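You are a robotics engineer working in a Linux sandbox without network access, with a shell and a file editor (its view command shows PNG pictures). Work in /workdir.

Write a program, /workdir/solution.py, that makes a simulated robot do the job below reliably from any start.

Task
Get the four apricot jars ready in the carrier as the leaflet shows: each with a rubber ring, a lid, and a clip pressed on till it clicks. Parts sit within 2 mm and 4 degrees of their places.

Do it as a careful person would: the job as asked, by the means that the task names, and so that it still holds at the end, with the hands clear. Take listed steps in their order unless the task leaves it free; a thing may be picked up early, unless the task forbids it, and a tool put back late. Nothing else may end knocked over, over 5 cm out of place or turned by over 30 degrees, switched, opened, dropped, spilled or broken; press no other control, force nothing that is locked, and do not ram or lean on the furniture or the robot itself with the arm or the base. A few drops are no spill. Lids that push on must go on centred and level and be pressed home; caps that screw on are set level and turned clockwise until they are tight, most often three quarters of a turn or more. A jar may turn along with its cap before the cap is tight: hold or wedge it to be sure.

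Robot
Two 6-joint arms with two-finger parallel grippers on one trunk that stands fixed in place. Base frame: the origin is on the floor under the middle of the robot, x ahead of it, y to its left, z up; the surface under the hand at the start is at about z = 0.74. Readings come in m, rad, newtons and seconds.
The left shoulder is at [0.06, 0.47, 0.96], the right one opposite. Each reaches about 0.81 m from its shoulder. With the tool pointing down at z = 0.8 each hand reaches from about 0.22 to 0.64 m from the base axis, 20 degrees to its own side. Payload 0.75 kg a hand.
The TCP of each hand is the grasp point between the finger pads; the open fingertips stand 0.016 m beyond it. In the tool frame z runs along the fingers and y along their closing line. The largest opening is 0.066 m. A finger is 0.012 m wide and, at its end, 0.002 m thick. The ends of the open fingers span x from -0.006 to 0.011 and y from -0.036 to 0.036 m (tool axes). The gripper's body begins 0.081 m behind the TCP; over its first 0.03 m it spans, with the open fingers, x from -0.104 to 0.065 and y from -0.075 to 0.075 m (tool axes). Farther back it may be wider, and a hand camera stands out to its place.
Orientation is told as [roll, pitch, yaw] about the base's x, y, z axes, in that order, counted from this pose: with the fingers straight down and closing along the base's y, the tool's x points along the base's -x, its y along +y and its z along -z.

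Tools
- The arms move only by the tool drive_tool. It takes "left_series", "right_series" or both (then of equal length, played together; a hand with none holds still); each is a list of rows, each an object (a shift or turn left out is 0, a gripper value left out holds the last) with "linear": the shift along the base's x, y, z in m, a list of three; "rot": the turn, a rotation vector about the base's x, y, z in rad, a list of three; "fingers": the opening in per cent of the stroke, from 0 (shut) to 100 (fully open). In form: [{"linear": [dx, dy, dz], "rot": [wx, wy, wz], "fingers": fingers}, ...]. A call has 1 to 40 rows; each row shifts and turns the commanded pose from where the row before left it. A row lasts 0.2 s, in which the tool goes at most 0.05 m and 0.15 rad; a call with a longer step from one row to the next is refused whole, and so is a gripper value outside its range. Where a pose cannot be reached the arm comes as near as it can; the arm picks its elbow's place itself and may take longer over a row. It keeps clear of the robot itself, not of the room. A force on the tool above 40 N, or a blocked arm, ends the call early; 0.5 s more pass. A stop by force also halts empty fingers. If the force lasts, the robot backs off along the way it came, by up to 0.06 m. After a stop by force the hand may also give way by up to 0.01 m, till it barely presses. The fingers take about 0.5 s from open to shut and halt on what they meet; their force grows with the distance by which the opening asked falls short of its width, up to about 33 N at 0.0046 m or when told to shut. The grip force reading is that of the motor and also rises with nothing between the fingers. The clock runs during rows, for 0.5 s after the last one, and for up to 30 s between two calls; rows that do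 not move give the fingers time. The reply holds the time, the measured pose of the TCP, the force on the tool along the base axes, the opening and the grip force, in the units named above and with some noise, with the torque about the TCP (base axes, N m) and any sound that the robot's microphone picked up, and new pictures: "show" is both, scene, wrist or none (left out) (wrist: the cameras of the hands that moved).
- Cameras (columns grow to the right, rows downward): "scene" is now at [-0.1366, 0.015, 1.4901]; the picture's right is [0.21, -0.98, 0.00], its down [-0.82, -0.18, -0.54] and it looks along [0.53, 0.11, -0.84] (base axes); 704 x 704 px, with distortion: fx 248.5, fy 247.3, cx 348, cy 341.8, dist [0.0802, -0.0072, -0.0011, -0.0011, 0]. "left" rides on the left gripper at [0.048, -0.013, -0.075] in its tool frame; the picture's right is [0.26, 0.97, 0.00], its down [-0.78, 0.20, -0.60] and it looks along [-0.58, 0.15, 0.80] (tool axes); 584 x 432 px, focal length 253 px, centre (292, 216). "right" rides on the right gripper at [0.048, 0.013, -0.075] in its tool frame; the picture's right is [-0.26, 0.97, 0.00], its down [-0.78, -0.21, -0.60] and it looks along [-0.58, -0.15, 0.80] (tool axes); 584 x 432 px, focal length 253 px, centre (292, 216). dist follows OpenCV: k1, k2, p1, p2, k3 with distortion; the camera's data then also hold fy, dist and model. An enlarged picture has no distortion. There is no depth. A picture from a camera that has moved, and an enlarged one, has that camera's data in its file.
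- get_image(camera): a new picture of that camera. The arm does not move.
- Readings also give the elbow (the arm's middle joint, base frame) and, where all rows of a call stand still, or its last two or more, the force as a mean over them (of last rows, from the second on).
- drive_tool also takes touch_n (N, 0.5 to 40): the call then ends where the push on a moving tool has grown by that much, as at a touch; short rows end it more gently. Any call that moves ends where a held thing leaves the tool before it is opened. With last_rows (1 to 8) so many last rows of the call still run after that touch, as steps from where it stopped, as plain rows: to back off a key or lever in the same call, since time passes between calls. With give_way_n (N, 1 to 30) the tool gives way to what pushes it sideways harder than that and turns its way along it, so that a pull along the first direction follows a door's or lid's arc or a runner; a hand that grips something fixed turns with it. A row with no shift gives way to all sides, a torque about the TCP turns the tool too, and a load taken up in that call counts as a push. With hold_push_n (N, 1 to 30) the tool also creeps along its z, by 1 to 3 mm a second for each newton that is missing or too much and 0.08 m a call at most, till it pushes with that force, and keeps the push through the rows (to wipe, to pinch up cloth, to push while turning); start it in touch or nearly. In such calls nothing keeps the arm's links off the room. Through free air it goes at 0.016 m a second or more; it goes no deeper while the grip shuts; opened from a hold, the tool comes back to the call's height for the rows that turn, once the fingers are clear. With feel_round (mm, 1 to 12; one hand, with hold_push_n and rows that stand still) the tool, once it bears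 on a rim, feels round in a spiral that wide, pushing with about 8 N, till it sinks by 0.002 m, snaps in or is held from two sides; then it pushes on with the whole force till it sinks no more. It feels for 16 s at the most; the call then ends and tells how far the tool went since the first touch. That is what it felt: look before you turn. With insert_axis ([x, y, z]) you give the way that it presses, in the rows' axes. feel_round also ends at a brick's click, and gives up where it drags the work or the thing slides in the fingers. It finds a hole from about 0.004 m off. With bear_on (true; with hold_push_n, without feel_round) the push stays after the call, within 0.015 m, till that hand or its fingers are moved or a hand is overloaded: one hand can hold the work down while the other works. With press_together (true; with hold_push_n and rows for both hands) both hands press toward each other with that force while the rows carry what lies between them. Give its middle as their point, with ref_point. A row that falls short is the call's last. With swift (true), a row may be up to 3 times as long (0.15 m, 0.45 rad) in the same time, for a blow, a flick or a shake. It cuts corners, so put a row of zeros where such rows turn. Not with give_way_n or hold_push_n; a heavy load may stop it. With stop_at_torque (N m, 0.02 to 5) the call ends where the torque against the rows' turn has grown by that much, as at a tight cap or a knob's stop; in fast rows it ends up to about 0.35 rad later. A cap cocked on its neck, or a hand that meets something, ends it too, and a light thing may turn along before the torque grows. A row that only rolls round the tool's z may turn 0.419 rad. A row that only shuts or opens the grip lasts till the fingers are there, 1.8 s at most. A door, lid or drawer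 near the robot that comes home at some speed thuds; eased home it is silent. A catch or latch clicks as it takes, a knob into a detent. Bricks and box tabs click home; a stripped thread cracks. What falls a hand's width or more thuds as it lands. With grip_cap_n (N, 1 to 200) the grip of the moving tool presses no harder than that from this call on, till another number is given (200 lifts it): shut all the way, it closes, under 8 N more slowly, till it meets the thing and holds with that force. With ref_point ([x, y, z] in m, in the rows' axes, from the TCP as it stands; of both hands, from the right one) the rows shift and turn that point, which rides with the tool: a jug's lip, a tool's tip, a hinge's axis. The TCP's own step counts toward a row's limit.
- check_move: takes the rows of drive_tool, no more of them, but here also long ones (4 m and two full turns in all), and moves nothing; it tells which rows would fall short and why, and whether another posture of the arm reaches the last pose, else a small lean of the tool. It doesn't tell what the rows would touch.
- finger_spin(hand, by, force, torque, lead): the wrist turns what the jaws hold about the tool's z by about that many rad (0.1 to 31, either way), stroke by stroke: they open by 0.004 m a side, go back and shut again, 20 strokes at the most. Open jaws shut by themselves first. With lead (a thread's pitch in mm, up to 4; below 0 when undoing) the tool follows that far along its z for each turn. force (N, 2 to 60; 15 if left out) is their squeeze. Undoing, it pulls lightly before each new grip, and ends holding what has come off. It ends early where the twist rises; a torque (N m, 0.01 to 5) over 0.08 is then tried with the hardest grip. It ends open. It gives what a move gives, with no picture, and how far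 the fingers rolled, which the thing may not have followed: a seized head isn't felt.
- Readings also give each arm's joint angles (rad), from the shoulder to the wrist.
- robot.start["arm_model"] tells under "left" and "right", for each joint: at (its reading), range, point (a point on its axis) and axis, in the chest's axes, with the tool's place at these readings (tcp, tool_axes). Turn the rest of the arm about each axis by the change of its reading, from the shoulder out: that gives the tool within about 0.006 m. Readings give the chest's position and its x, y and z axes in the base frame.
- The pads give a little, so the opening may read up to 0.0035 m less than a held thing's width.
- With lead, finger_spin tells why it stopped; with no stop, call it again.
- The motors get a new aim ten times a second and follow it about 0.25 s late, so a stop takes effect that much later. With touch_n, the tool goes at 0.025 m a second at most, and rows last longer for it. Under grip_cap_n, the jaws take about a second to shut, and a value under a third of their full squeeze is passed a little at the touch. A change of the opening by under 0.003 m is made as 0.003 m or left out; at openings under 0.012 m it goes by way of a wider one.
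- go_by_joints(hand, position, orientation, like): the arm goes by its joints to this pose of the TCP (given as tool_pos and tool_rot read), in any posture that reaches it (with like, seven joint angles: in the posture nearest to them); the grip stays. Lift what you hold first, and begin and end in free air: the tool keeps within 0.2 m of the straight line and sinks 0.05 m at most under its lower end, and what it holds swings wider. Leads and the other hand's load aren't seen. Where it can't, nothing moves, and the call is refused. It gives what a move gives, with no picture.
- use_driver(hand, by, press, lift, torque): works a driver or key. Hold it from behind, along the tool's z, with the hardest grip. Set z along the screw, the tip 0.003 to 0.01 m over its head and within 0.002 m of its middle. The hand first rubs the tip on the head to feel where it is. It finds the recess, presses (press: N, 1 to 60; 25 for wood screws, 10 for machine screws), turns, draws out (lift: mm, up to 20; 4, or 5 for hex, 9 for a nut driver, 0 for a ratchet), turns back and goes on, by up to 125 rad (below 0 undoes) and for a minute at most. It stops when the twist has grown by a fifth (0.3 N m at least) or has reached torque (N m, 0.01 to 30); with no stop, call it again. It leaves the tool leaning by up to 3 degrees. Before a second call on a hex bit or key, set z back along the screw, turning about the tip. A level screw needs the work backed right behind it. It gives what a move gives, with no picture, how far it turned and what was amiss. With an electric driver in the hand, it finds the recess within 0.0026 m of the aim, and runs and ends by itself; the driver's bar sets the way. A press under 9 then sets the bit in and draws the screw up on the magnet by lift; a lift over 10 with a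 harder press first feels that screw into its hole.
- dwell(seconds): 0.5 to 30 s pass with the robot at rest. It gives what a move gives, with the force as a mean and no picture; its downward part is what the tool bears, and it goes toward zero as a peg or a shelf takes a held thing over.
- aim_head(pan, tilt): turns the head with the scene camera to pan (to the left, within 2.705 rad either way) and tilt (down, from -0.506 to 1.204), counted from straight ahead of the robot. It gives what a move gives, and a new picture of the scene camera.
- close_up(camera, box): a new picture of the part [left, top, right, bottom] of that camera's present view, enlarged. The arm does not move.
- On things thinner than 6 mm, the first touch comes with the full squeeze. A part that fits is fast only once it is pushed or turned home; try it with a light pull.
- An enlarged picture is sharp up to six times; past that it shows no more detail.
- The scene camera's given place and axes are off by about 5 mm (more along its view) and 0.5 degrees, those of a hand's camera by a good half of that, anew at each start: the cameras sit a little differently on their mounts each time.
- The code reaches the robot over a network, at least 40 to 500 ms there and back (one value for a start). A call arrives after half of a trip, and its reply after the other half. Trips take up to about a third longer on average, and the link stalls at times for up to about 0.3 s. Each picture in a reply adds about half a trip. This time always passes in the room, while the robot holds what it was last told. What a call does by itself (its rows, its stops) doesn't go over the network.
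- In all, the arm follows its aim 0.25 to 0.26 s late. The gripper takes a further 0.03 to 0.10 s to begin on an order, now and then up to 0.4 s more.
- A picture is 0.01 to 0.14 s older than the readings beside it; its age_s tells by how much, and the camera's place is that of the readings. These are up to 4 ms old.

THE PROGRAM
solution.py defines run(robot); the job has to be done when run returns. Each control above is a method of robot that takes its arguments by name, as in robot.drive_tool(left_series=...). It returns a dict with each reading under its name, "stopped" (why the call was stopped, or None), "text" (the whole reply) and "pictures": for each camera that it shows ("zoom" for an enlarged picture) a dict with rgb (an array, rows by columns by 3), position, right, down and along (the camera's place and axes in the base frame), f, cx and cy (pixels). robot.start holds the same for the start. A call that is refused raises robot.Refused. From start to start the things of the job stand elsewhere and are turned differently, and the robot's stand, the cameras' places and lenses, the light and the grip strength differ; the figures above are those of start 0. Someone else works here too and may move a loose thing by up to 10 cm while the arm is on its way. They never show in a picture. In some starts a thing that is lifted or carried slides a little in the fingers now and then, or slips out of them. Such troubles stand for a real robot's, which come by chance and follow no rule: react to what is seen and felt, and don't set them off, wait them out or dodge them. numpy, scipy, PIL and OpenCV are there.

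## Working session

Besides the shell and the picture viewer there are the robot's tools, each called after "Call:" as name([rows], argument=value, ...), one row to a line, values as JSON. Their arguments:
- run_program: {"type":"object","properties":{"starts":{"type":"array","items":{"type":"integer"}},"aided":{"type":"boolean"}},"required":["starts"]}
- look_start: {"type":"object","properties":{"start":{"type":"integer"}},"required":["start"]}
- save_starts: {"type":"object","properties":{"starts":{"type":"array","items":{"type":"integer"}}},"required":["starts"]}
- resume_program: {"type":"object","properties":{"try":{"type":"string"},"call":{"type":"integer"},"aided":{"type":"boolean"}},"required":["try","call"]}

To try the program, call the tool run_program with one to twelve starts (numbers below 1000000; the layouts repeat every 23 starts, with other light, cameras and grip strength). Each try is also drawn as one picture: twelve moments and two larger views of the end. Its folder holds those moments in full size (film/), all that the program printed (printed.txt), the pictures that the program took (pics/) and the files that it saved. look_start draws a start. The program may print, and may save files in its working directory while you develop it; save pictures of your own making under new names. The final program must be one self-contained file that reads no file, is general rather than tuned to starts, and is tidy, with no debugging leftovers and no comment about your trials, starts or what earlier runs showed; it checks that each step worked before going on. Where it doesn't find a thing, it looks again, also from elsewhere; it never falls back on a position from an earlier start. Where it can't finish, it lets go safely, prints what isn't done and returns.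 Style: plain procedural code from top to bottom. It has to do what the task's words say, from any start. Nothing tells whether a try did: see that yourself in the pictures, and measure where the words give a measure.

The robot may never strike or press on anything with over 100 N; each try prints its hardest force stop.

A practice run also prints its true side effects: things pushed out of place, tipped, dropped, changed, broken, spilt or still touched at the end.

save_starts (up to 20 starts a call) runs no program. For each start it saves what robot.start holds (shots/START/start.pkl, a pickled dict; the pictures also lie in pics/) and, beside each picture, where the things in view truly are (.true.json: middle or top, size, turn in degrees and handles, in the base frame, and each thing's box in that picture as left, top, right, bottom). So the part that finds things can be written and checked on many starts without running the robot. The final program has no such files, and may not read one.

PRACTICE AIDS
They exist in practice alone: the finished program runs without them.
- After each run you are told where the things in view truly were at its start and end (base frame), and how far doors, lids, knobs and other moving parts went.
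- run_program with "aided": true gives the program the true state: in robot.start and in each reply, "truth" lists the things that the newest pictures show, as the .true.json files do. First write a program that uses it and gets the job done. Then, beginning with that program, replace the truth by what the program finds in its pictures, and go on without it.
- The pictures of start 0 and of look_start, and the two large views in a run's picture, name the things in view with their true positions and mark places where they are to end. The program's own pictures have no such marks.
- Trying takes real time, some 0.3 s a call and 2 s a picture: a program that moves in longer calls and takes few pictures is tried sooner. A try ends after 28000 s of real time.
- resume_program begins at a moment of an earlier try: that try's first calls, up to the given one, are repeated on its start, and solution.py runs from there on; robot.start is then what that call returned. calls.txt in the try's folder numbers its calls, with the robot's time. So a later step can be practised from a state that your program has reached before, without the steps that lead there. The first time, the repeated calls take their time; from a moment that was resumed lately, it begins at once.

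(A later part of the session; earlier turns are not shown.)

```bash
cd /workdir; ls; ls src dev; wc -l src/*.py; cat src/a_head.py src/b_arm.py src/c_motion.py
```

```text
dev
pics
runs
shots
solution.py
src
src_v1
src_v2
start0
dev:
CAL.pkl
D.pkl
G.pkl
base0.py
c1.py
c2.py
c3.py
c4.py
c5.py
calls.py
data
devlog.py
dims.py
e1.py
e2.py
e3.py
e4.py
e5.py
e6.py
ed.py
edge0.py
full.py
jl.py
k1.py
kin0.py
lib.py
m1.py
mk.sh
mkdata.py
mont.py
nt.sh
pics.py
poses_009_start0.pkl
poses_009_start16.pkl
poses_all.pkl
src_old1
src_old2
t1.py
t7.py
t8.py
tools.py
w1.py
w2.py
x1.py
x2.py
x3.py
x4.py
x5.py
x6.py
x7.py
y1.py
z1.py
z2.py

src:
a_head.py
b_arm.py
c_motion.py
d_pictures.py
e_shapes.py
f_scene.py
g_travel.py
h_plan.py
i_work.py
   84 src/a_head.py
   88 src/b_arm.py
  151 src/c_motion.py
  302 src/d_pictures.py
  184 src/e_shapes.py
  274 src/f_scene.py
  191 src/g_travel.py
  151 src/h_plan.py
  422 src/i_work.py
 1847 total
"""Gets four apricot jars ready in their carrier: jars, then rings, lids and clips.

The board under the carrier is found in the scene camera, and both arms are calibrated against it
with their own cameras. Each part is then found, measured from close by, carried (by way of the
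table where one grip cannot do it), set in its place and checked there.

Lengths are in metres and angles in radians. A pose is a 4 x 4 matrix, and most helpers take stacks
of poses. The dict `s` carries the robot and all that is known about the scene.
"""
import cv2
import numpy as np
from scipy.spatial.transform import Rotation

X, Y, Z = np.eye(3)
DEG = np.pi / 180
HANDS = ("left", "right")
cv2.setNumThreads(1)


# ---------------------------------------------------------------- geometry

def unit(v):
    return v / np.linalg.norm(v, axis=-1, keepdims=True)


def shift(x=0.0, y=0.0, z=0.0):
    x, y, z = np.broadcast_arrays(x, y, z)
    pose = np.tile(np.eye(4), x.shape + (1, 1))
    pose[..., :3, 3] = np.stack([x, y, z], -1)
    return pose


def spin(axis, angle):
    """The turn about coordinate axis 0, 1 or 2."""
    i, j = (axis + 1) % 3, (axis + 2) % 3
    pose = np.tile(np.eye(4), np.shape(angle) + (1, 1))
    pose[..., i, i] = pose[..., j, j] = np.cos(angle)
    pose[..., j, i] = np.sin(angle)
    pose[..., i, j] = -np.sin(angle)
    return pose


def pose_of(six):
    """The pose for a shift and a rotation vector."""
    pose = shift(*six[:3])
    pose[:3, :3] = Rotation.from_rotvec(six[3:]).as_matrix()
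    return pose


def nudged(pose, six):
    """The pose shifted, and turned about its own origin, along the outer axes."""
    out = pose.copy()
    out[:3, 3] += six[:3]
    out[:3, :3] = Rotation.from_rotvec(six[3:]).as_matrix() @ pose[:3, :3]
    return out


def gap(start, end):
    """The nudge that takes one pose to another."""
    return np.r_[end[:3, 3] - start[:3, 3], Rotation.from_matrix(end[:3, :3] @ start[:3, :3].T).as_rotvec()]


def apart(pose, other, lever=0.03):
    """How far two poses are from each other, counting a turn by what it does to a lever."""
    return np.linalg.norm(gap(pose, other) * np.repeat([1, lever], 3))


def inv(pose):
    return np.linalg.inv(pose)


def carry(pose, points):
    return points @ np.swapaxes(pose[..., :3, :3], -1, -2) + pose[..., None, :3, 3]


def grid(*axes):
    """Every combination of the values, as one flat array for each axis."""
    return [a.ravel() for a in np.meshgrid(*axes, indexing="ij")]


def jacobian(function, x, step=1e-5):
    value = function(x)
    return value, np.stack([(function(x + step * e) - value) / step for e in np.eye(len(x))], -1)


# ---------------------------------------------------------------- the arms

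SHOULDER = {"left": np.array([0.06, 0.47, 0.96]), "right": np.array([0.06, -0.47, 0.96])}
JOINT_SIGNS = {"left": np.array([-1, 1, 1, -1, 1, -1]), "right": np.ones(6)}
UPPER_ARM, ELBOW_OFFSET, FOREARM, HAND_LENGTH, LONGEST_SPAN = 0.3, 0.05955, 0.3, 0.1997, 0.6025
JOINT_LOW = np.array([-2.0, -1.5, 0.5, -2.8, 0.28, -2.95])
JOINT_HIGH = np.array([2.0, 1.2, 2.75, 2.8, 1.95, 2.95])
DOWN = spin(1, np.pi)
STROKE = 0.066
SHOULDER_LIMIT = 11.4

# An arm's errors: joint offsets, the camera's mount and the arm's foot, with their likely sizes.
ERROR_SIZES = np.r_[[0.02] * 3, [0.04] * 3, [0.003] * 3, [0.005] * 3, [0.01] * 3, [0.012] * 3]


def links(hand, q):
    """Poses of the forearm (at the elbow) and of the tool for joint angles q."""
    q = np.moveaxis(q, -1, 0)
    upper = shift(*SHOULDER[hand]) @ spin(2, q[0]) @ spin(1, q[1])
    fore = upper @ shift(ELBOW_OFFSET, 0, UPPER_ARM) @ spin(1, q[2] - np.pi / 2)
    wrist = fore @ shift(FOREARM) @ spin(0, q[3]) @ spin(1, q[4]) @ spin(0, q[5])
    return fore, wrist @ shift(HAND_LENGTH) @ spin(1, np.pi / 2)


def solve_joints(hand, tool):
    """Joint angles, elbow up and wrist bent forward, that put the tool at a pose, or as near as they can."""
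    wrist = tool[..., :3, 3] - HAND_LENGTH * tool[..., :3, 2] - SHOULDER[hand]
    upper, span = np.hypot(ELBOW_OFFSET, UPPER_ARM), np.linalg.norm(wrist, axis=-1)
    waist, rise = np.arctan2(wrist[..., 1], wrist[..., 0]), np.arcsin(wrist[..., 2] / span)
    span = np.minimum(span, LONGEST_SPAN)
    rise = rise + np.arccos(np.clip((upper ** 2 + span ** 2 - FOREARM ** 2) / (2 * upper * span), -1, 1))
    bend = np.arccos(np.clip((span ** 2 - upper ** 2 - FOREARM ** 2) / (2 * upper * FOREARM), -1, 1))
    shoulder = np.arctan2(UPPER_ARM, ELBOW_OFFSET) - rise
    m = spin(1, rise - bend) @ spin(2, -waist) @ tool @ spin(1, -np.pi / 2)
    return np.stack([waist, shoulder, bend - rise - shoulder + np.pi / 2, np.arctan2(m[..., 1, 0], -m[..., 2, 0]),
                     np.arccos(np.clip(m[..., 0, 0], -1, 1)), np.arctan2(m[..., 0, 1], m[..., 0, 2])], -1)


def joint_room(q):
    """How far the nearest joint is from the end of its useful range; negative outside."""
    return np.minimum(q - JOINT_LOW, JOINT_HIGH - q).min(-1)


def shoulder_torque(hand, q, weight):
    """What the shoulder bears with a weight in the hand. Past its limit it holds the arm, but cannot raise it."""
    fore, tool = links(hand, q)
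    places = np.array([fore[..., :3, 3], tool[..., :3, 3] - HAND_LENGTH * tool[..., :3, 2], tool[..., :3, 3]])
    moment = np.tensordot([8.0, 9.04, 3.43 + weight], places - SHOULDER[hand], 1)
    return moment[..., 0] * np.cos(q[..., 0]) + moment[..., 1] * np.sin(q[..., 0])


def foot(hand, errors):
    return shift(*SHOULDER[hand]) @ pose_of(errors[12:]) @ shift(*-SHOULDER[hand])


def tool_at(arm, q, errors=None):
    """Where the tool truly is when the motors read q."""
    errors = arm["errors"] if errors is None else errors
    return foot(arm["hand"], errors) @ links(arm["hand"], q + errors[:6])[1]


def joints_for(arm, tool):
    """What the motors must read for the tool to be truly at a pose."""
    return solve_joints(arm["hand"], inv(foot(arm["hand"], arm["errors"])) @ tool) - arm["errors"][:6]


def mount(arm, errors=None):
    """The camera's true pose in the tool's frame."""
    return nudged(arm["mount"], (arm["errors"] if errors is None else errors)[6:12])


def leaning(point, azimuth, tilt, roll=0.0):
    """Tool poses at a point, with the fingers leaning from straight down toward an azimuth."""
    return shift(*point) @ spin(2, azimuth) @ spin(1, -tilt) @ DOWN @ spin(2, roll)


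def bearing(hand, point):
    return np.arctan2(point[1] - SHOULDER[hand][1], point[0] - SHOULDER[hand][0])


def new_arm(start, hand):
    model = start["arm_model"][hand]
    tool = shift(*(np.array(model["tcp"]) + [0, 0, SHOULDER[hand][2]]))
    tool[:3, :3] = Rotation.from_matrix(np.transpose(model["tool_axes"])).as_matrix()
    return {"hand": hand, "mount": inv(tool) @ stated_pose(start["pictures"][hand]), "errors": np.zeros(18),
            "doubt": 0.03, "load": None, "trim": np.zeros(6), "push": 0.0, "push_at": np.zeros(3)}


# ---------------------------------------------------------------- motion
#
# The joints give under the arm's weight and stick by friction, so every move aims off for both. What
# is still missed goes into the arm's trim.

SAG = np.array([0, 0.039, 0.027, 0.09, 0.06, 0])
STICK = np.array([0.0024, 0, 0.0055, 0.002, 0.003, 0.002])
STICK_BY_LOAD = np.array([0, 0.03, 0, 0, 0, 0])
STIFFNESS = np.array([75, 270, 210, 45, 110, 10])
LEAST_STEP = np.array([0.0005, 0.0005, 0.001, 0.002, 0.002, 0.004])


class Mishap(Exception):
    """A step did not go as planned."""


def command(s, name, **arguments):
    """Calls the robot and takes its readings over."""
    try:
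        reply = getattr(s["robot"], name)(**arguments)
    except s["robot"].Refused as refusal:
        raise Mishap("%s was refused: %s" % (name, refusal))
    take_readings(s, reply)
    s["heard"] += reply.get("heard") or ""
    return reply


def take_readings(s, reply):
    """The joint readings are coarse, so they are sharpened with the reading of the tool's place."""
    for hand in HANDS:
        if hand + "_tool_pos" in reply:
            q = np.delete(reply[hand + "_joint angles"], 2) * JOINT_SIGNS[hand]
            place, slope = jacobian(lambda x: links(hand, x)[1][:3, 3], q)
            miss = np.array(reply[hand + "_tool_pos"]) - place
            s[hand].update(q=q + slope.T @ np.linalg.solve(slope @ slope.T + 0.03 * np.eye(3), miss),
                           opening=reply[hand + "_opening"], force=np.array(reply[hand + "_wrist_force"]))


def tool_now(arm):
    return tool_at(arm, arm["q"])


def resting_aim(arm, q):
    """The aim at which the joints rest at q with no help from friction, and how far friction holds them."""
    tools = links(arm["hand"], q + np.vstack([np.zeros(6), 1e-5 * np.eye(6)]))[1]
    heights = carry(tools, np.array([[-0.04, 0, -0.11], arm["push_at"]]))[..., 2]
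    own, outer = (heights[0] - heights[1:]).T / 1e-5
    return q - SAG * own + arm["push"] * outer / STIFFNESS + arm["trim"], STICK + STICK_BY_LOAD * np.abs(own)


def rows_along(hand, aims, pace):
    """Rows that take the commanded pose through joint aims, on straight lines in joint space."""
    rows = []
    for start, end in zip(aims, aims[1:]):
        count = max(1, int(np.ceil(np.abs(end - start).max() / (0.16 * pace))))
        while True:
            poses = links(hand, np.linspace(start, end, count + 1))[1]
            steps = np.array([gap(a, b) for a, b in zip(poses, poses[1:])])
            over = max(np.linalg.norm(steps[:, :3], axis=1).max() / (0.045 * pace),
                       np.linalg.norm(steps[:, 3:], axis=1).max() / (0.145 * min(1, 1.5 * pace)))
            if over <= 1:
                break
            count = int(np.ceil(count * over))
        rows += [{"linear": step[:3].tolist(), "rot": step[3:].tolist()} for step in steps]
    return rows


def regain_aim(s, arm):
    """Makes the commanded pose known, by giving the arm's own place as a goal."""
    aim = resting_aim(arm, arm["q"])[0]
    tool = links(arm["hand"], aim)[1]
    command(s, "go_by_joints", hand=arm["hand"], position=tool[:3, 3].tolist(),
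            orientation=Rotation.from_matrix((tool @ DOWN)[:3, :3]).as_euler("xyz").tolist(),
            like=np.insert(aim * JOINT_SIGNS[arm["hand"]], 2, 0).tolist())
    arm["aim"] = aim


def drive(s, arm, aims, pace=1.0, fingers=None):
    """Sends joint aims as rows. A stop or a shortfall is a mishap."""
    rows = rows_along(arm["hand"], [arm["aim"], *aims], pace)
    if fingers is not None:
        rows[0]["fingers"] = per_cent(fingers)
    for first in range(0, len(rows), 40):
        reply = command(s, "drive_tool", **{arm["hand"] + "_series": rows[first:first + 40]})
        if reply["stopped"] or "out of reach" in reply["text"]:
            arm.update(aim=arm["q"], push=min(arm["push"], 0))
            regain_aim(s, arm)
            raise Mishap(reply["stopped"] or "the %s arm fell short" % arm["hand"])
    arm["aim"] = aims[-1]


def aims_for(arm, path):
    """The aims that lead through joint readings. Friction is taken up first, so that all joints start together."""
    aims, before, sense = [], arm["q"], np.zeros(6)
    for q in path:
        earlier, sense = sense, np.clip((q - before) / LEAST_STEP, -1, 1)
        for point in [before] * int(sense.any() and np.abs(sense - earlier).max() > 0.9) + [q]:
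            rest, stick = resting_aim(arm, point)
            aims.append(rest + stick * sense)
        before = q
    return aims


def move(s, arm, path, pace=1.0, fingers=None):
    """Moves through joint readings. The aim is eased back at the end, so that the arm does not creep."""
    aims = aims_for(arm, path)
    drive(s, arm, aims + [aims[-1], resting_aim(arm, path[-1])[0]], pace, fingers)
    arm["trim"] = np.clip(arm["trim"] + 0.35 * np.clip(path[-1] - arm["q"], -0.01, 0.01), -0.025, 0.025)


def glide(s, arm, tool):
    """Moves the tool slowly to a pose, on a straight line."""
    start = tool_now(arm)
    way = gap(start, tool)
    count = int(max(np.linalg.norm(way[:3]) / 0.014, np.linalg.norm(way[3:]) / 0.1)) + 1
    move(s, arm, joints_for(arm, np.array([nudged(start, way * k / count) for k in range(1, count + 1)])), 0.4)


def land(s, arm, tool, point, across, upright):
    """Brings the hand down to a pose; True once a point of the tool's frame is near enough to its place.

    Every move ends a little differently, so the hand hops up and comes down again until it has hit the place.
    """
    glide(s, arm, tool)
    over, goal = joints_for(arm, shift(0, 0, [0.004, 0]) @ tool)
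    for leeway in np.linspace(1, 2.5, 13):
        miss = carry(tool_now(arm), point)[0] - carry(tool, point)[0]
        if np.hypot(*miss[:2]) < leeway * across and abs(miss[2]) < leeway * upright:
            note("landed", round((leeway - 1) * 8), mm(miss), quiet=leeway < 1.6)
            return True
        if miss[2] > 0.007:
            break
        move(s, arm, [over, over, goal], 0.4)
    note("NOT LANDED", mm(miss), last(arm))
    return False


def relax(s, arm):
    """Stops pressing on, or bearing, what the hand holds."""
    arm["push"] = 0.0
    drive(s, arm, [resting_aim(arm, arm["q"])[0]] * 2, 0.2)


def per_cent(opening):
    return float(np.clip(100 * opening / STROKE, 0, 100))


def set_fingers(s, arm, opening):
    rows = [{"fingers": per_cent(opening)}, {"linear": [0, 0, 0]}]
    command(s, "drive_tool", **{arm["hand"] + "_series": rows})
```

```bash
cd /workdir; cat src/g_travel.py src/h_plan.py
```

```text
# ---------------------------------------------------------------- getting about

def swept_body(arm, opening=None):
    """Points on the hand and on what it holds, in the tool's frame."""
    body = hand_body(arm["opening"] if opening is None else opening)
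    if arm["load"] is None:
        return body
    held = KINDS[arm["load"]["kind"]]["body"]
    return np.vstack([body, carry(arm["hold"], held[::1 + len(held) // 250])])


def burden(arm):
    return KINDS[arm["load"]["kind"]]["weight"] if arm["load"] else 0.0


def raised(arm, q, height, pull):
    """The joints for a tool pose that lies higher, and nearer to the shoulder by a share of that."""
    tool = tool_at(arm, q)
    toward = unit((SHOULDER[arm["hand"]] - tool[:3, 3]) * [1, 1, 0])
    return np.clip(joints_for(arm, shift(*height * (Z + pull * toward)) @ tool), JOINT_LOW - 0.02, JOINT_HIGH + 0.02)


def travel(s, arm, goal, opening=None, floor=0.0):
    """Goes to a posture by the lowest way that leaves ample room, or else just enough: up, across and down."""
    relief, body = relief_of(s, arm["load"], floor), swept_body(arm, opening)

    def room(start, end):
        q = np.linspace(start, end, int(np.abs(end - start).max() / 0.025) + 2)
        torques = shoulder_torque(arm["hand"], q, burden(arm))
        overloaded = (torques[1:] > SHOULDER_LIMIT + 0.15).any() and end[1] < start[1]
        return clearance(relief, tool_at(arm, q), body) - arm["doubt"] - overloaded

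    def rungs(q):
        found = [(0, q, room(q, q)[0])]
        for height, pull in zip(*grid((0.03, 0.06, 0.09, 0.12, 0.16, 0.21), (0.4, 0))):
            up = raised(arm, q, height, pull)
            way = room(q, up)
            if way[:, NEAR].min() > min(way[0, NEAR] - 0.002, 0.008):
                found.append((height, up, way[-1]))
        return found

    ways = [(a + b, up, down, np.minimum(over_start, over_goal))
            for ups in [rungs(arm["q"])] for b, down, over_goal in rungs(goal) for a, up, over_start in ups]
    for margin, spare in ((WIDE, 0.025), (NEAR, 0.012)):
        for _, up, down, ends in sorted(ways, key=lambda way: way[0]):
            if ends[margin] > spare and room(up, down)[:, margin].min() > spare:
                corners = [q for q, end in ((up, arm["q"]), (down, goal)) if q is not end]
                return move(s, arm, [q for q in corners for _ in range(2)] + [goal], fingers=opening)
    raise Mishap("no clear way for the %s arm" % arm["hand"])


def way_out(tool):
    """The direction along the pads that is nearest to straight up."""
    return unit(Z - tool[2, 1] * tool[:3, 1])


def lifted(tool, height):
    return shift(*np.multiply.outer(way_out(tool), height)) @ tool


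def clear_above(s, arm, tool, opening=None):
    """The lowest pose over a tool pose from which the arm can travel."""
    tools = lifted(tool, np.arange(0, 0.2, 0.006))
    room = clearance(relief_of(s, arm["load"]), tools, swept_body(arm, opening))[:, NEAR]
    return tools[(room > 0.014 + arm["doubt"]).argmax()]


def approach(s, arm, tool, opening=None):
    travel(s, arm, joints_for(arm, clear_above(s, arm, tool, opening)), opening)
    glide(s, arm, tool)


def withdraw(s, arm):
    """Lifts the hand straight out from among the things."""
    for _ in range(4):
        tool = clear_above(s, arm, tool_now(arm))
        if apart(tool, tool_now(arm)) < 0.007:
            return
        glide(s, arm, tool)
    raise Mishap("the %s hand does not come free" % arm["hand"])


def haul(s, arm):
    """Drags a load that is too far out to be lifted toward the shoulder, with its near end raised like a sledge's."""
    tool = tool_now(arm)
    if shoulder_torque(arm["hand"], arm["q"], burden(arm)) > SHOULDER_LIMIT:
        inward = unit((SHOULDER[arm["hand"]] - tool[:3, 3]) * [1, 1, 0])
        tools = np.array([nudged(tool, np.r_[far * inward, min(7 * far, 0.2) * np.cross(inward, Z)])
                          for far in np.arange(0.01, 0.2, 0.01)])
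        rise = np.maximum.accumulate(0.003 - clearance(relief_of(s, arm["load"]), tools, swept_body(arm))[:, 0])
        q = joints_for(arm, shift(0, 0, rise) @ tools)
        end = (shoulder_torque(arm["hand"], q, burden(arm)) < SHOULDER_LIMIT - 0.3).argmax()
        if rise[end] > 0.045:
            raise Mishap("there is no room to draw the %s nearer" % arm["load"]["kind"])
        move(s, arm, q[:end + 1], 0.3)
        note("hauled", end + 1, mm(rise[:end + 1]), mm(gap(tool_at(arm, q[end]), tool_now(arm))), last(arm))


def park_joints(hand):
    side = np.sign(SHOULDER[hand][1])
    return solve_joints(hand, leaning([0.26, 0.53 * side, 1.08], 0.3 * side, 0.15))


def park(s, arm, floor=0.0):
    if np.abs(arm["q"] - park_joints(arm["hand"])).max() > 0.1:
        withdraw(s, arm)
        travel(s, arm, park_joints(arm["hand"]), floor=floor)


def posture_costs(q):
    """Infinite where a joint is out of range, and high where the arm is stretched or the wrist is awkward."""
    strains = [8 * (q[..., 1] - 1.08), 5 * (0.95 - q[..., 2]), np.abs(q[..., 3]) - 1.2, 2 * (0.6 - q[..., 4]),
               np.abs(q[..., 5]) - 2.4]
    return np.where(joint_room(q) > 0, (np.maximum(0, strains) ** 2).sum(0), np.inf)


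def looking_postures(s, arm, points, distances, spare):
    """Postures in the clear from which the hand's camera sees one of some points, above its fingers.

    Gives their joints, and the direction of sight for each.
    """
    which, swing, tilt, roll, distance = grid(range(len(points)), np.arange(-75, 76, 25) * DEG, np.arange(-15, 76, 15) * DEG,
                                              np.arange(0, 360, 30) * DEG, distances)
    targets = points[which]
    tools = leaning(targets.T, bearing(arm["hand"], targets.T) + swing, tilt, roll)
    gaze = (tools @ arm["mount"])[:, :3, :3] @ unit(np.array([0, -0.4, 1]))
    tools[:, :3, 3] -= gaze * distance[:, None] + tools[:, :3, :3] @ arm["mount"][:3, 3]
    q = joints_for(arm, tools)
    good = np.flatnonzero((joint_room(q) > 0.05) & (gaze[:, 2] < -0.55) & (np.abs(q[:, 3]) < 1.8))
    good = good[clearance(relief_of(s), tools[good], hand_body(STROKE))[:, NEAR] > spare + arm["doubt"]]
    return q[good], gaze[good]


# ---------------------------------------------------------------- calibrating the arms

def sight_board(s, view, board, reaches):
    """The board's pose in the frame of a hand's camera, with its weights; None if unclear."""
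    spread = np.array([0.01] * 3 + [0.1] * 3)
    board, information, share, hits = fit_pose([view], board_shape, board, spread, reaches, s["board"])
    if share < 0.35 or hits < 80:
        return None
    covariance = 3 * np.linalg.inv(information + np.diag(spread ** -2))
    weights = np.linalg.cholesky(np.linalg.inv(covariance + np.diag([0.0002 ** 2] * 3 + [0.0005 ** 2] * 3))).T
    return {"q": view["q"], "board": inv(view["pose"]) @ board, "weights": weights}


def fit_errors(s, arm, sightings):
    """Fits the arm's errors to its sightings of the board; gives each sighting's misfit."""
    q = np.array([sighting["q"] for sighting in sightings])

    def misfits(errors):
        cameras = tool_at(arm, q, errors) @ mount(arm, errors)
        return np.concatenate([sighting["weights"] @ gap(s["board"], camera @ sighting["board"])
                               for sighting, camera in zip(sightings, cameras)])

    for width in (30, 10, 4, 2, 2):
        miss, slope = jacobian(misfits, arm["errors"])
        sizes = np.sqrt((miss.reshape(-1, 6) ** 2).mean(1))
        weight = np.repeat(1 / (1 + (sizes / max(width, np.median(sizes))) ** 2) ** 2, 6)
        arm["errors"] = arm["errors"] - np.linalg.solve(
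            slope.T @ (weight[:, None] * slope) + np.diag(ERROR_SIZES ** -2),
            slope.T @ (weight * miss) + arm["errors"] / ERROR_SIZES ** 2)
    return sizes


def calibrate(s, arm, count):
    """Looks at the board from postures as unlike each other as may be, and fits the arm's errors to what is seen."""
    side = np.sign(SHOULDER[arm["hand"]][1])
    q, gaze = looking_postures(s, arm, carry(s["board"], np.array([[-0.03, side * y, 0] for y in (0, 0.1, 0.2)])), (0.22, 0.28), 0.02)
    q = q[gaze[:, 2] < -0.65]
    scaled, chosen = q * [3, 2, 2, 1.5, 1.5, 0.8], [np.abs(q - np.median(q, axis=0)).sum(1).argmin()]
    while len(chosen) < count:
        chosen.append(np.linalg.norm(scaled[:, None] - scaled[chosen], axis=2).min(1).argmax())
    views, sightings = [], []
    for posture in sorted(q[chosen], key=lambda posture: posture[5]):
        travel(s, arm, posture)
        view = hand_view(s, arm)
        board = search_pose(view, board_shape, s["board"], view["pose"][:3, 3], np.array([0.002] * 3 + [0.055] * 3), (5, 3, 2), 2000, 200)
        sightings.append(sight_board(s, view, board, (5, 4, 3, 2, 1.5)))
        views.append(dict(view, maps={}))
    for reaches in ((3, 2, 1.5), (1.5, 1.5), None):
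        sightings = [sighting for sighting in sightings if sighting]
        if len(sightings) < 5:
            return False
        sizes = fit_errors(s, arm, sightings)
        sightings = reaches and [sight_board(s, screened(s, dict(view, pose=tool_at(arm, view["q"]) @ mount(arm))), s["board"], reaches)
                                 for view in views]
    note("calibrated", arm["hand"], len(sizes), np.round(np.sort(sizes)[[len(sizes) // 2, -2, -1]], 1))
    return (sizes < 3).sum() >= 8


# ---------------------------------------------------------------- choosing grips
#
# A grip is the tool's pose in a part's frame. It comes in as many versions as the part has turns about its
# axis that change nothing. A part that no grip takes from where it lies to its seat goes by way of the table.

PAD = np.array([0.0035, 0, 0.009])
TIP_CORNERS = np.array([[FINGER[0, 1], 0, FINGER[0, 0]], [FINGER[0, 2], 0, FINGER[0, 0]]])
RING_WALL = np.array([0, -(RING_INNER + RING_OUTER) / 2, 0])
NARROW = 0.016
HOP_COST, HAUL_COST = 3.0, 5.0


def new_grip(tool, cost, opening=STROKE, seats=True):
    return {"tool": tool, "cost": cost, "opening": opening, "seats": seats}


def pad_grip(point, azimuth, tilt):
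    return leaning(point, azimuth, tilt) @ shift(*-PAD)


def tip_grip(point, tilt, roll=0.0):
    """A grip with the lowest corner of the fingertips at the height of a point, and about over it."""
    tool = leaning(point, 0, tilt, roll)
    corners = carry(tool, TIP_CORNERS)
    low, lead = corners[corners[:, 2].argmin()], 0.6 * min(1, abs(tilt) / (30 * DEG))
    return shift(point[0] - lead * low[0] - (1 - lead) * corners[:, 0].mean(), 0, point[2] - low[2]) @ tool


def clip_grip(point, tilt):
    """A grip with the pads across the clip's length, and with the fingertips short of its far rim."""
    tool, side = pad_grip(point, np.pi / 2, tilt), np.sign(np.sin(tilt))
    beyond = (side * carry(tool, TIP_CORNERS)[:, 1]).max() - CLIP_HALF_WIDTH + 0.0008
    return shift(0, -side * max(0, beyond) * (abs(np.sin(tilt)) > 0.4), 0) @ tool


ALL_ROUND = np.r_[-165:181:15, 38, 52, 128, 142, -38, -52, -128, -142] * DEG
LEANS = np.array([-38, -28, -15, 0, 12, 22, 30, 37, 43, 48, 53]) * DEG
GRIPS = {
    "jar": [new_grip(pad_grip(height * Z, 0, tilt), cost) for height, cost in ((0.06, 0), (0.045, 0.3), (0.026, 1))
            for tilt in ALL_ROUND],
    "ring": [new_grip(tip_grip(RING_WALL - (RING_HALF - 0.0003) * Z, tilt * np.cos(roll), roll), 0, NARROW)
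             for tilt in LEANS for roll in (0, np.pi)],
    "lid": [new_grip(tip_grip(0.0025 * Z, tilt), 0) for tilt in LEANS],
    "clip": [new_grip(clip_grip(-0.006 * Z, tilt), 0) for tilt in ALL_ROUND]
    + [new_grip(clip_grip([x, 0, -0.010], side * tilt * DEG), 2.5, NARROW, False)
       for x in (-0.03, 0.03) for side in (-1, 1) for tilt in (75, 90, 105)],
}
SPINS = {"jar": turns(24), "ring": turns(24), "lid": turns(24), "clip": turns(2)}

# How a part lies when it is put on the table in between.
STOPOVER_LIES = {"jar": np.vstack([turns(1), turns(12) @ ON_SIDE]), "ring": turns(1), "lid": turns(1), 
                 "clip": np.vstack([turns(18) @ ON_SIDE, turns(3, np.pi) @ UPSIDE_DOWN])}


def ring_over(height, forward):
    """A ring over its seat, with its wall at a height over the lip, and its far side dipped."""
    return shift(0, forward, JAR_HEIGHT - FLANGE_TOP + height) @ shift(*RING_WALL) @ spin(0, -8 * DEG) @ shift(*-RING_WALL)


# Where each kind of part sits over its jar's foot, and the poses, counted from there, by which it goes on.
SEATS = {"jar": 0.0, "ring": FLANGE_TOP + RING_HALF, "lid": FLANGE_TOP + 0.004, "clip": 0.1035}
WAYS_ON = {"jar": shift(0, 0, [0.032, 0.008, 0.001]),
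           "ring": np.array([ring_over(0.016, 0.002), ring_over(0.008, 0.001), ring_over(0.003, -0.0003)]),
           "lid": shift(0, 0, [0.02, 0.009, 0.001]),
           "clip": shift(0, 0, [0.031, 0.013, 0.002])}


def levelled(kind, pose):
    """A round part's pose, turned about its axis until its x axis is level."""
    return pose if kind == "clip" or abs(pose[2, 2]) > 0.9999 else pose @ spin(2, np.arctan2(-pose[2, 0], pose[2, 1]))


def tool_costs(arm, relief, tools, opening, weight, overload=np.inf):
    """What speaks against each tool pose: the arm's posture and load, the hand's lean and the want of room."""
    costs = np.full(len(tools), np.inf)
    at = np.flatnonzero((tools[:, 2, 2] < -0.25) & (np.abs(tools[:, 2, 1]) < 0.5))
    if len(at):
        q = joints_for(arm, tools[at])
        excess = shoulder_torque(arm["hand"], q, weight) - SHOULDER_LIMIT
        costs[at] = (posture_costs(q) + (1 + tools[at, 2, 2]) ** 2 * 3 + 8 * tools[at, 2, 1] ** 2
                     + np.where(joint_room(joints_for(arm, shift(0, 0, 0.035) @ tools[at])) > 0, 0, np.inf)
                     + np.where(excess > 0, overload + 3 * excess, 0))
        at = at[np.isfinite(costs[at])]
    if len(at):
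        costs[at] += np.where(clearance(relief, tools[at], hand_body(opening)) > -0.0012, 0, [np.inf, 2.5, 0.6, 0]).sum(1)
    return costs


def grip_costs(s, relief, kind, pose, way=np.eye(4), overload=np.inf):
    """The cost of each version of each grip for each arm, on a part at a pose."""
    grips, model = GRIPS[kind], KINDS[kind]
    tools = (levelled(kind, pose) @ SPINS[kind] @ way)[None] @ np.array([grip["tool"] for grip in grips])[:, None]
    costs = np.full((len(HANDS), *tools.shape[:2]), np.inf)
    for opening in {grip["opening"] for grip in grips}:
        same = [grip["opening"] == opening for grip in grips]
        for k, hand in enumerate(HANDS):
            some = tool_costs(s[hand], relief, tools[same].reshape(-1, 4, 4), opening, model["weight"], overload)
            costs[k, same] = some.reshape(-1, tools.shape[1])
    overhang = np.linalg.norm((carry(tools, PAD[None]) - carry(pose, model["centre"]))[..., 0, :2], axis=-1)
    return costs + 30 * model["weight"] * overhang + np.array([grip["cost"] for grip in grips])[:, None] / 2


def stopovers(s, relief, kind, held=None):
    """Poses on free parts of the table in which a part can be put down, or else just as it is held."""
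    model, table = KINDS[kind], s["board"][2, 3] + TABLE
    patch = np.multiply.outer((0, 0.025, 0.045), spokes(16))
    spots = [spot for spot in s["spots"] if relief[cells_of(spot + patch)].max() < table + 0.001]
    lies = STOPOVER_LIES[kind] if held is None else np.vstack([STOPOVER_LIES[kind], turns(12) @ shift(*-held[:3, 3]) @ held])
    lies = lies @ shift(*-model["centre"])
    lies = shift(0, 0, -carry(lies, model["body"])[..., 2].min(1)) @ lies
    return [shift(*spot) @ lie for spot in spots[:6] for lie in lies]


def seat_pose(s, kind, pocket):
    """Where a part is to sit. A ring goes by its jar alone; a lid or a clip also heeds the middle of the pocket."""
    place, jar = carry(s["board"], POCKETS[pocket])[0], seated(s, "jar", pocket)
    if kind != "jar":
        place[:2] += (1 if kind == "ring" else 0.7) * (jar["pose"][:2, 3] - place[:2])
    return shift(*place + SEATS[kind] * Z - s["board"][:3, 3]) @ s["board"] @ spin(2, np.pi / 2)


def seated(s, kind, pocket):
    return next((thing for thing in s["things"] if thing["kind"] == kind and thing["pocket"] == pocket), None)


def plan_hop(s, things, pocket):
    """The first move of the cheapest way to bring one of some things of a kind to its seat; None if there is no way."""
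    kind, relief = things[0]["kind"], relief_of(s, things[0] if len(things) == 1 else None)
    goals = [seat_pose(s, kind, pocket)]
    ends = grip_costs(s, relief, kind, goals[0], WAYS_ON[kind][-1]).min(2)[None]
    ends[..., [not grip["seats"] for grip in GRIPS[kind]]] = np.inf
    starts = np.array([grip_costs(s, relief_of(s, thing), kind, thing["pose"], overload=HAUL_COST) + thing["failed"]
                       for thing in things])
    onward = np.zeros(1)
    if (starts.min(3) + ends).min() > HOP_COST + 1:
        goals += stopovers(s, relief, kind)
        ends = np.concatenate([ends, *[grip_costs(s, relief, kind, goal).min(2)[None] for goal in goals[1:]]])
        hops = (ends[:, None] + ends[None]).min((2, 3)) + HOP_COST
        onward = np.r_[0, np.full(len(goals) - 1, np.inf)]
        for _ in range(3):
            onward = np.minimum(onward, (hops + onward).min(1))
    totals = starts.min(3)[:, None] + ends + onward[:, None, None]
    thing, goal, hand, grip = np.unravel_index(totals.argmin(), totals.shape)
    if np.isinf(totals.min()):
        return None
    version = starts[thing, hand, grip].argmin()
    tool = levelled(kind, things[thing]["pose"]) @ SPINS[kind][version] @ GRIPS[kind][grip]["tool"]
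    return {"thing": things[thing], "arm": s[HANDS[hand]], "grip": GRIPS[kind][grip], "tool": tool, "goal": goals[goal],
            "pocket": pocket if goal == 0 else None, "choice": (hand, grip, version), "cost": totals.min()}
```

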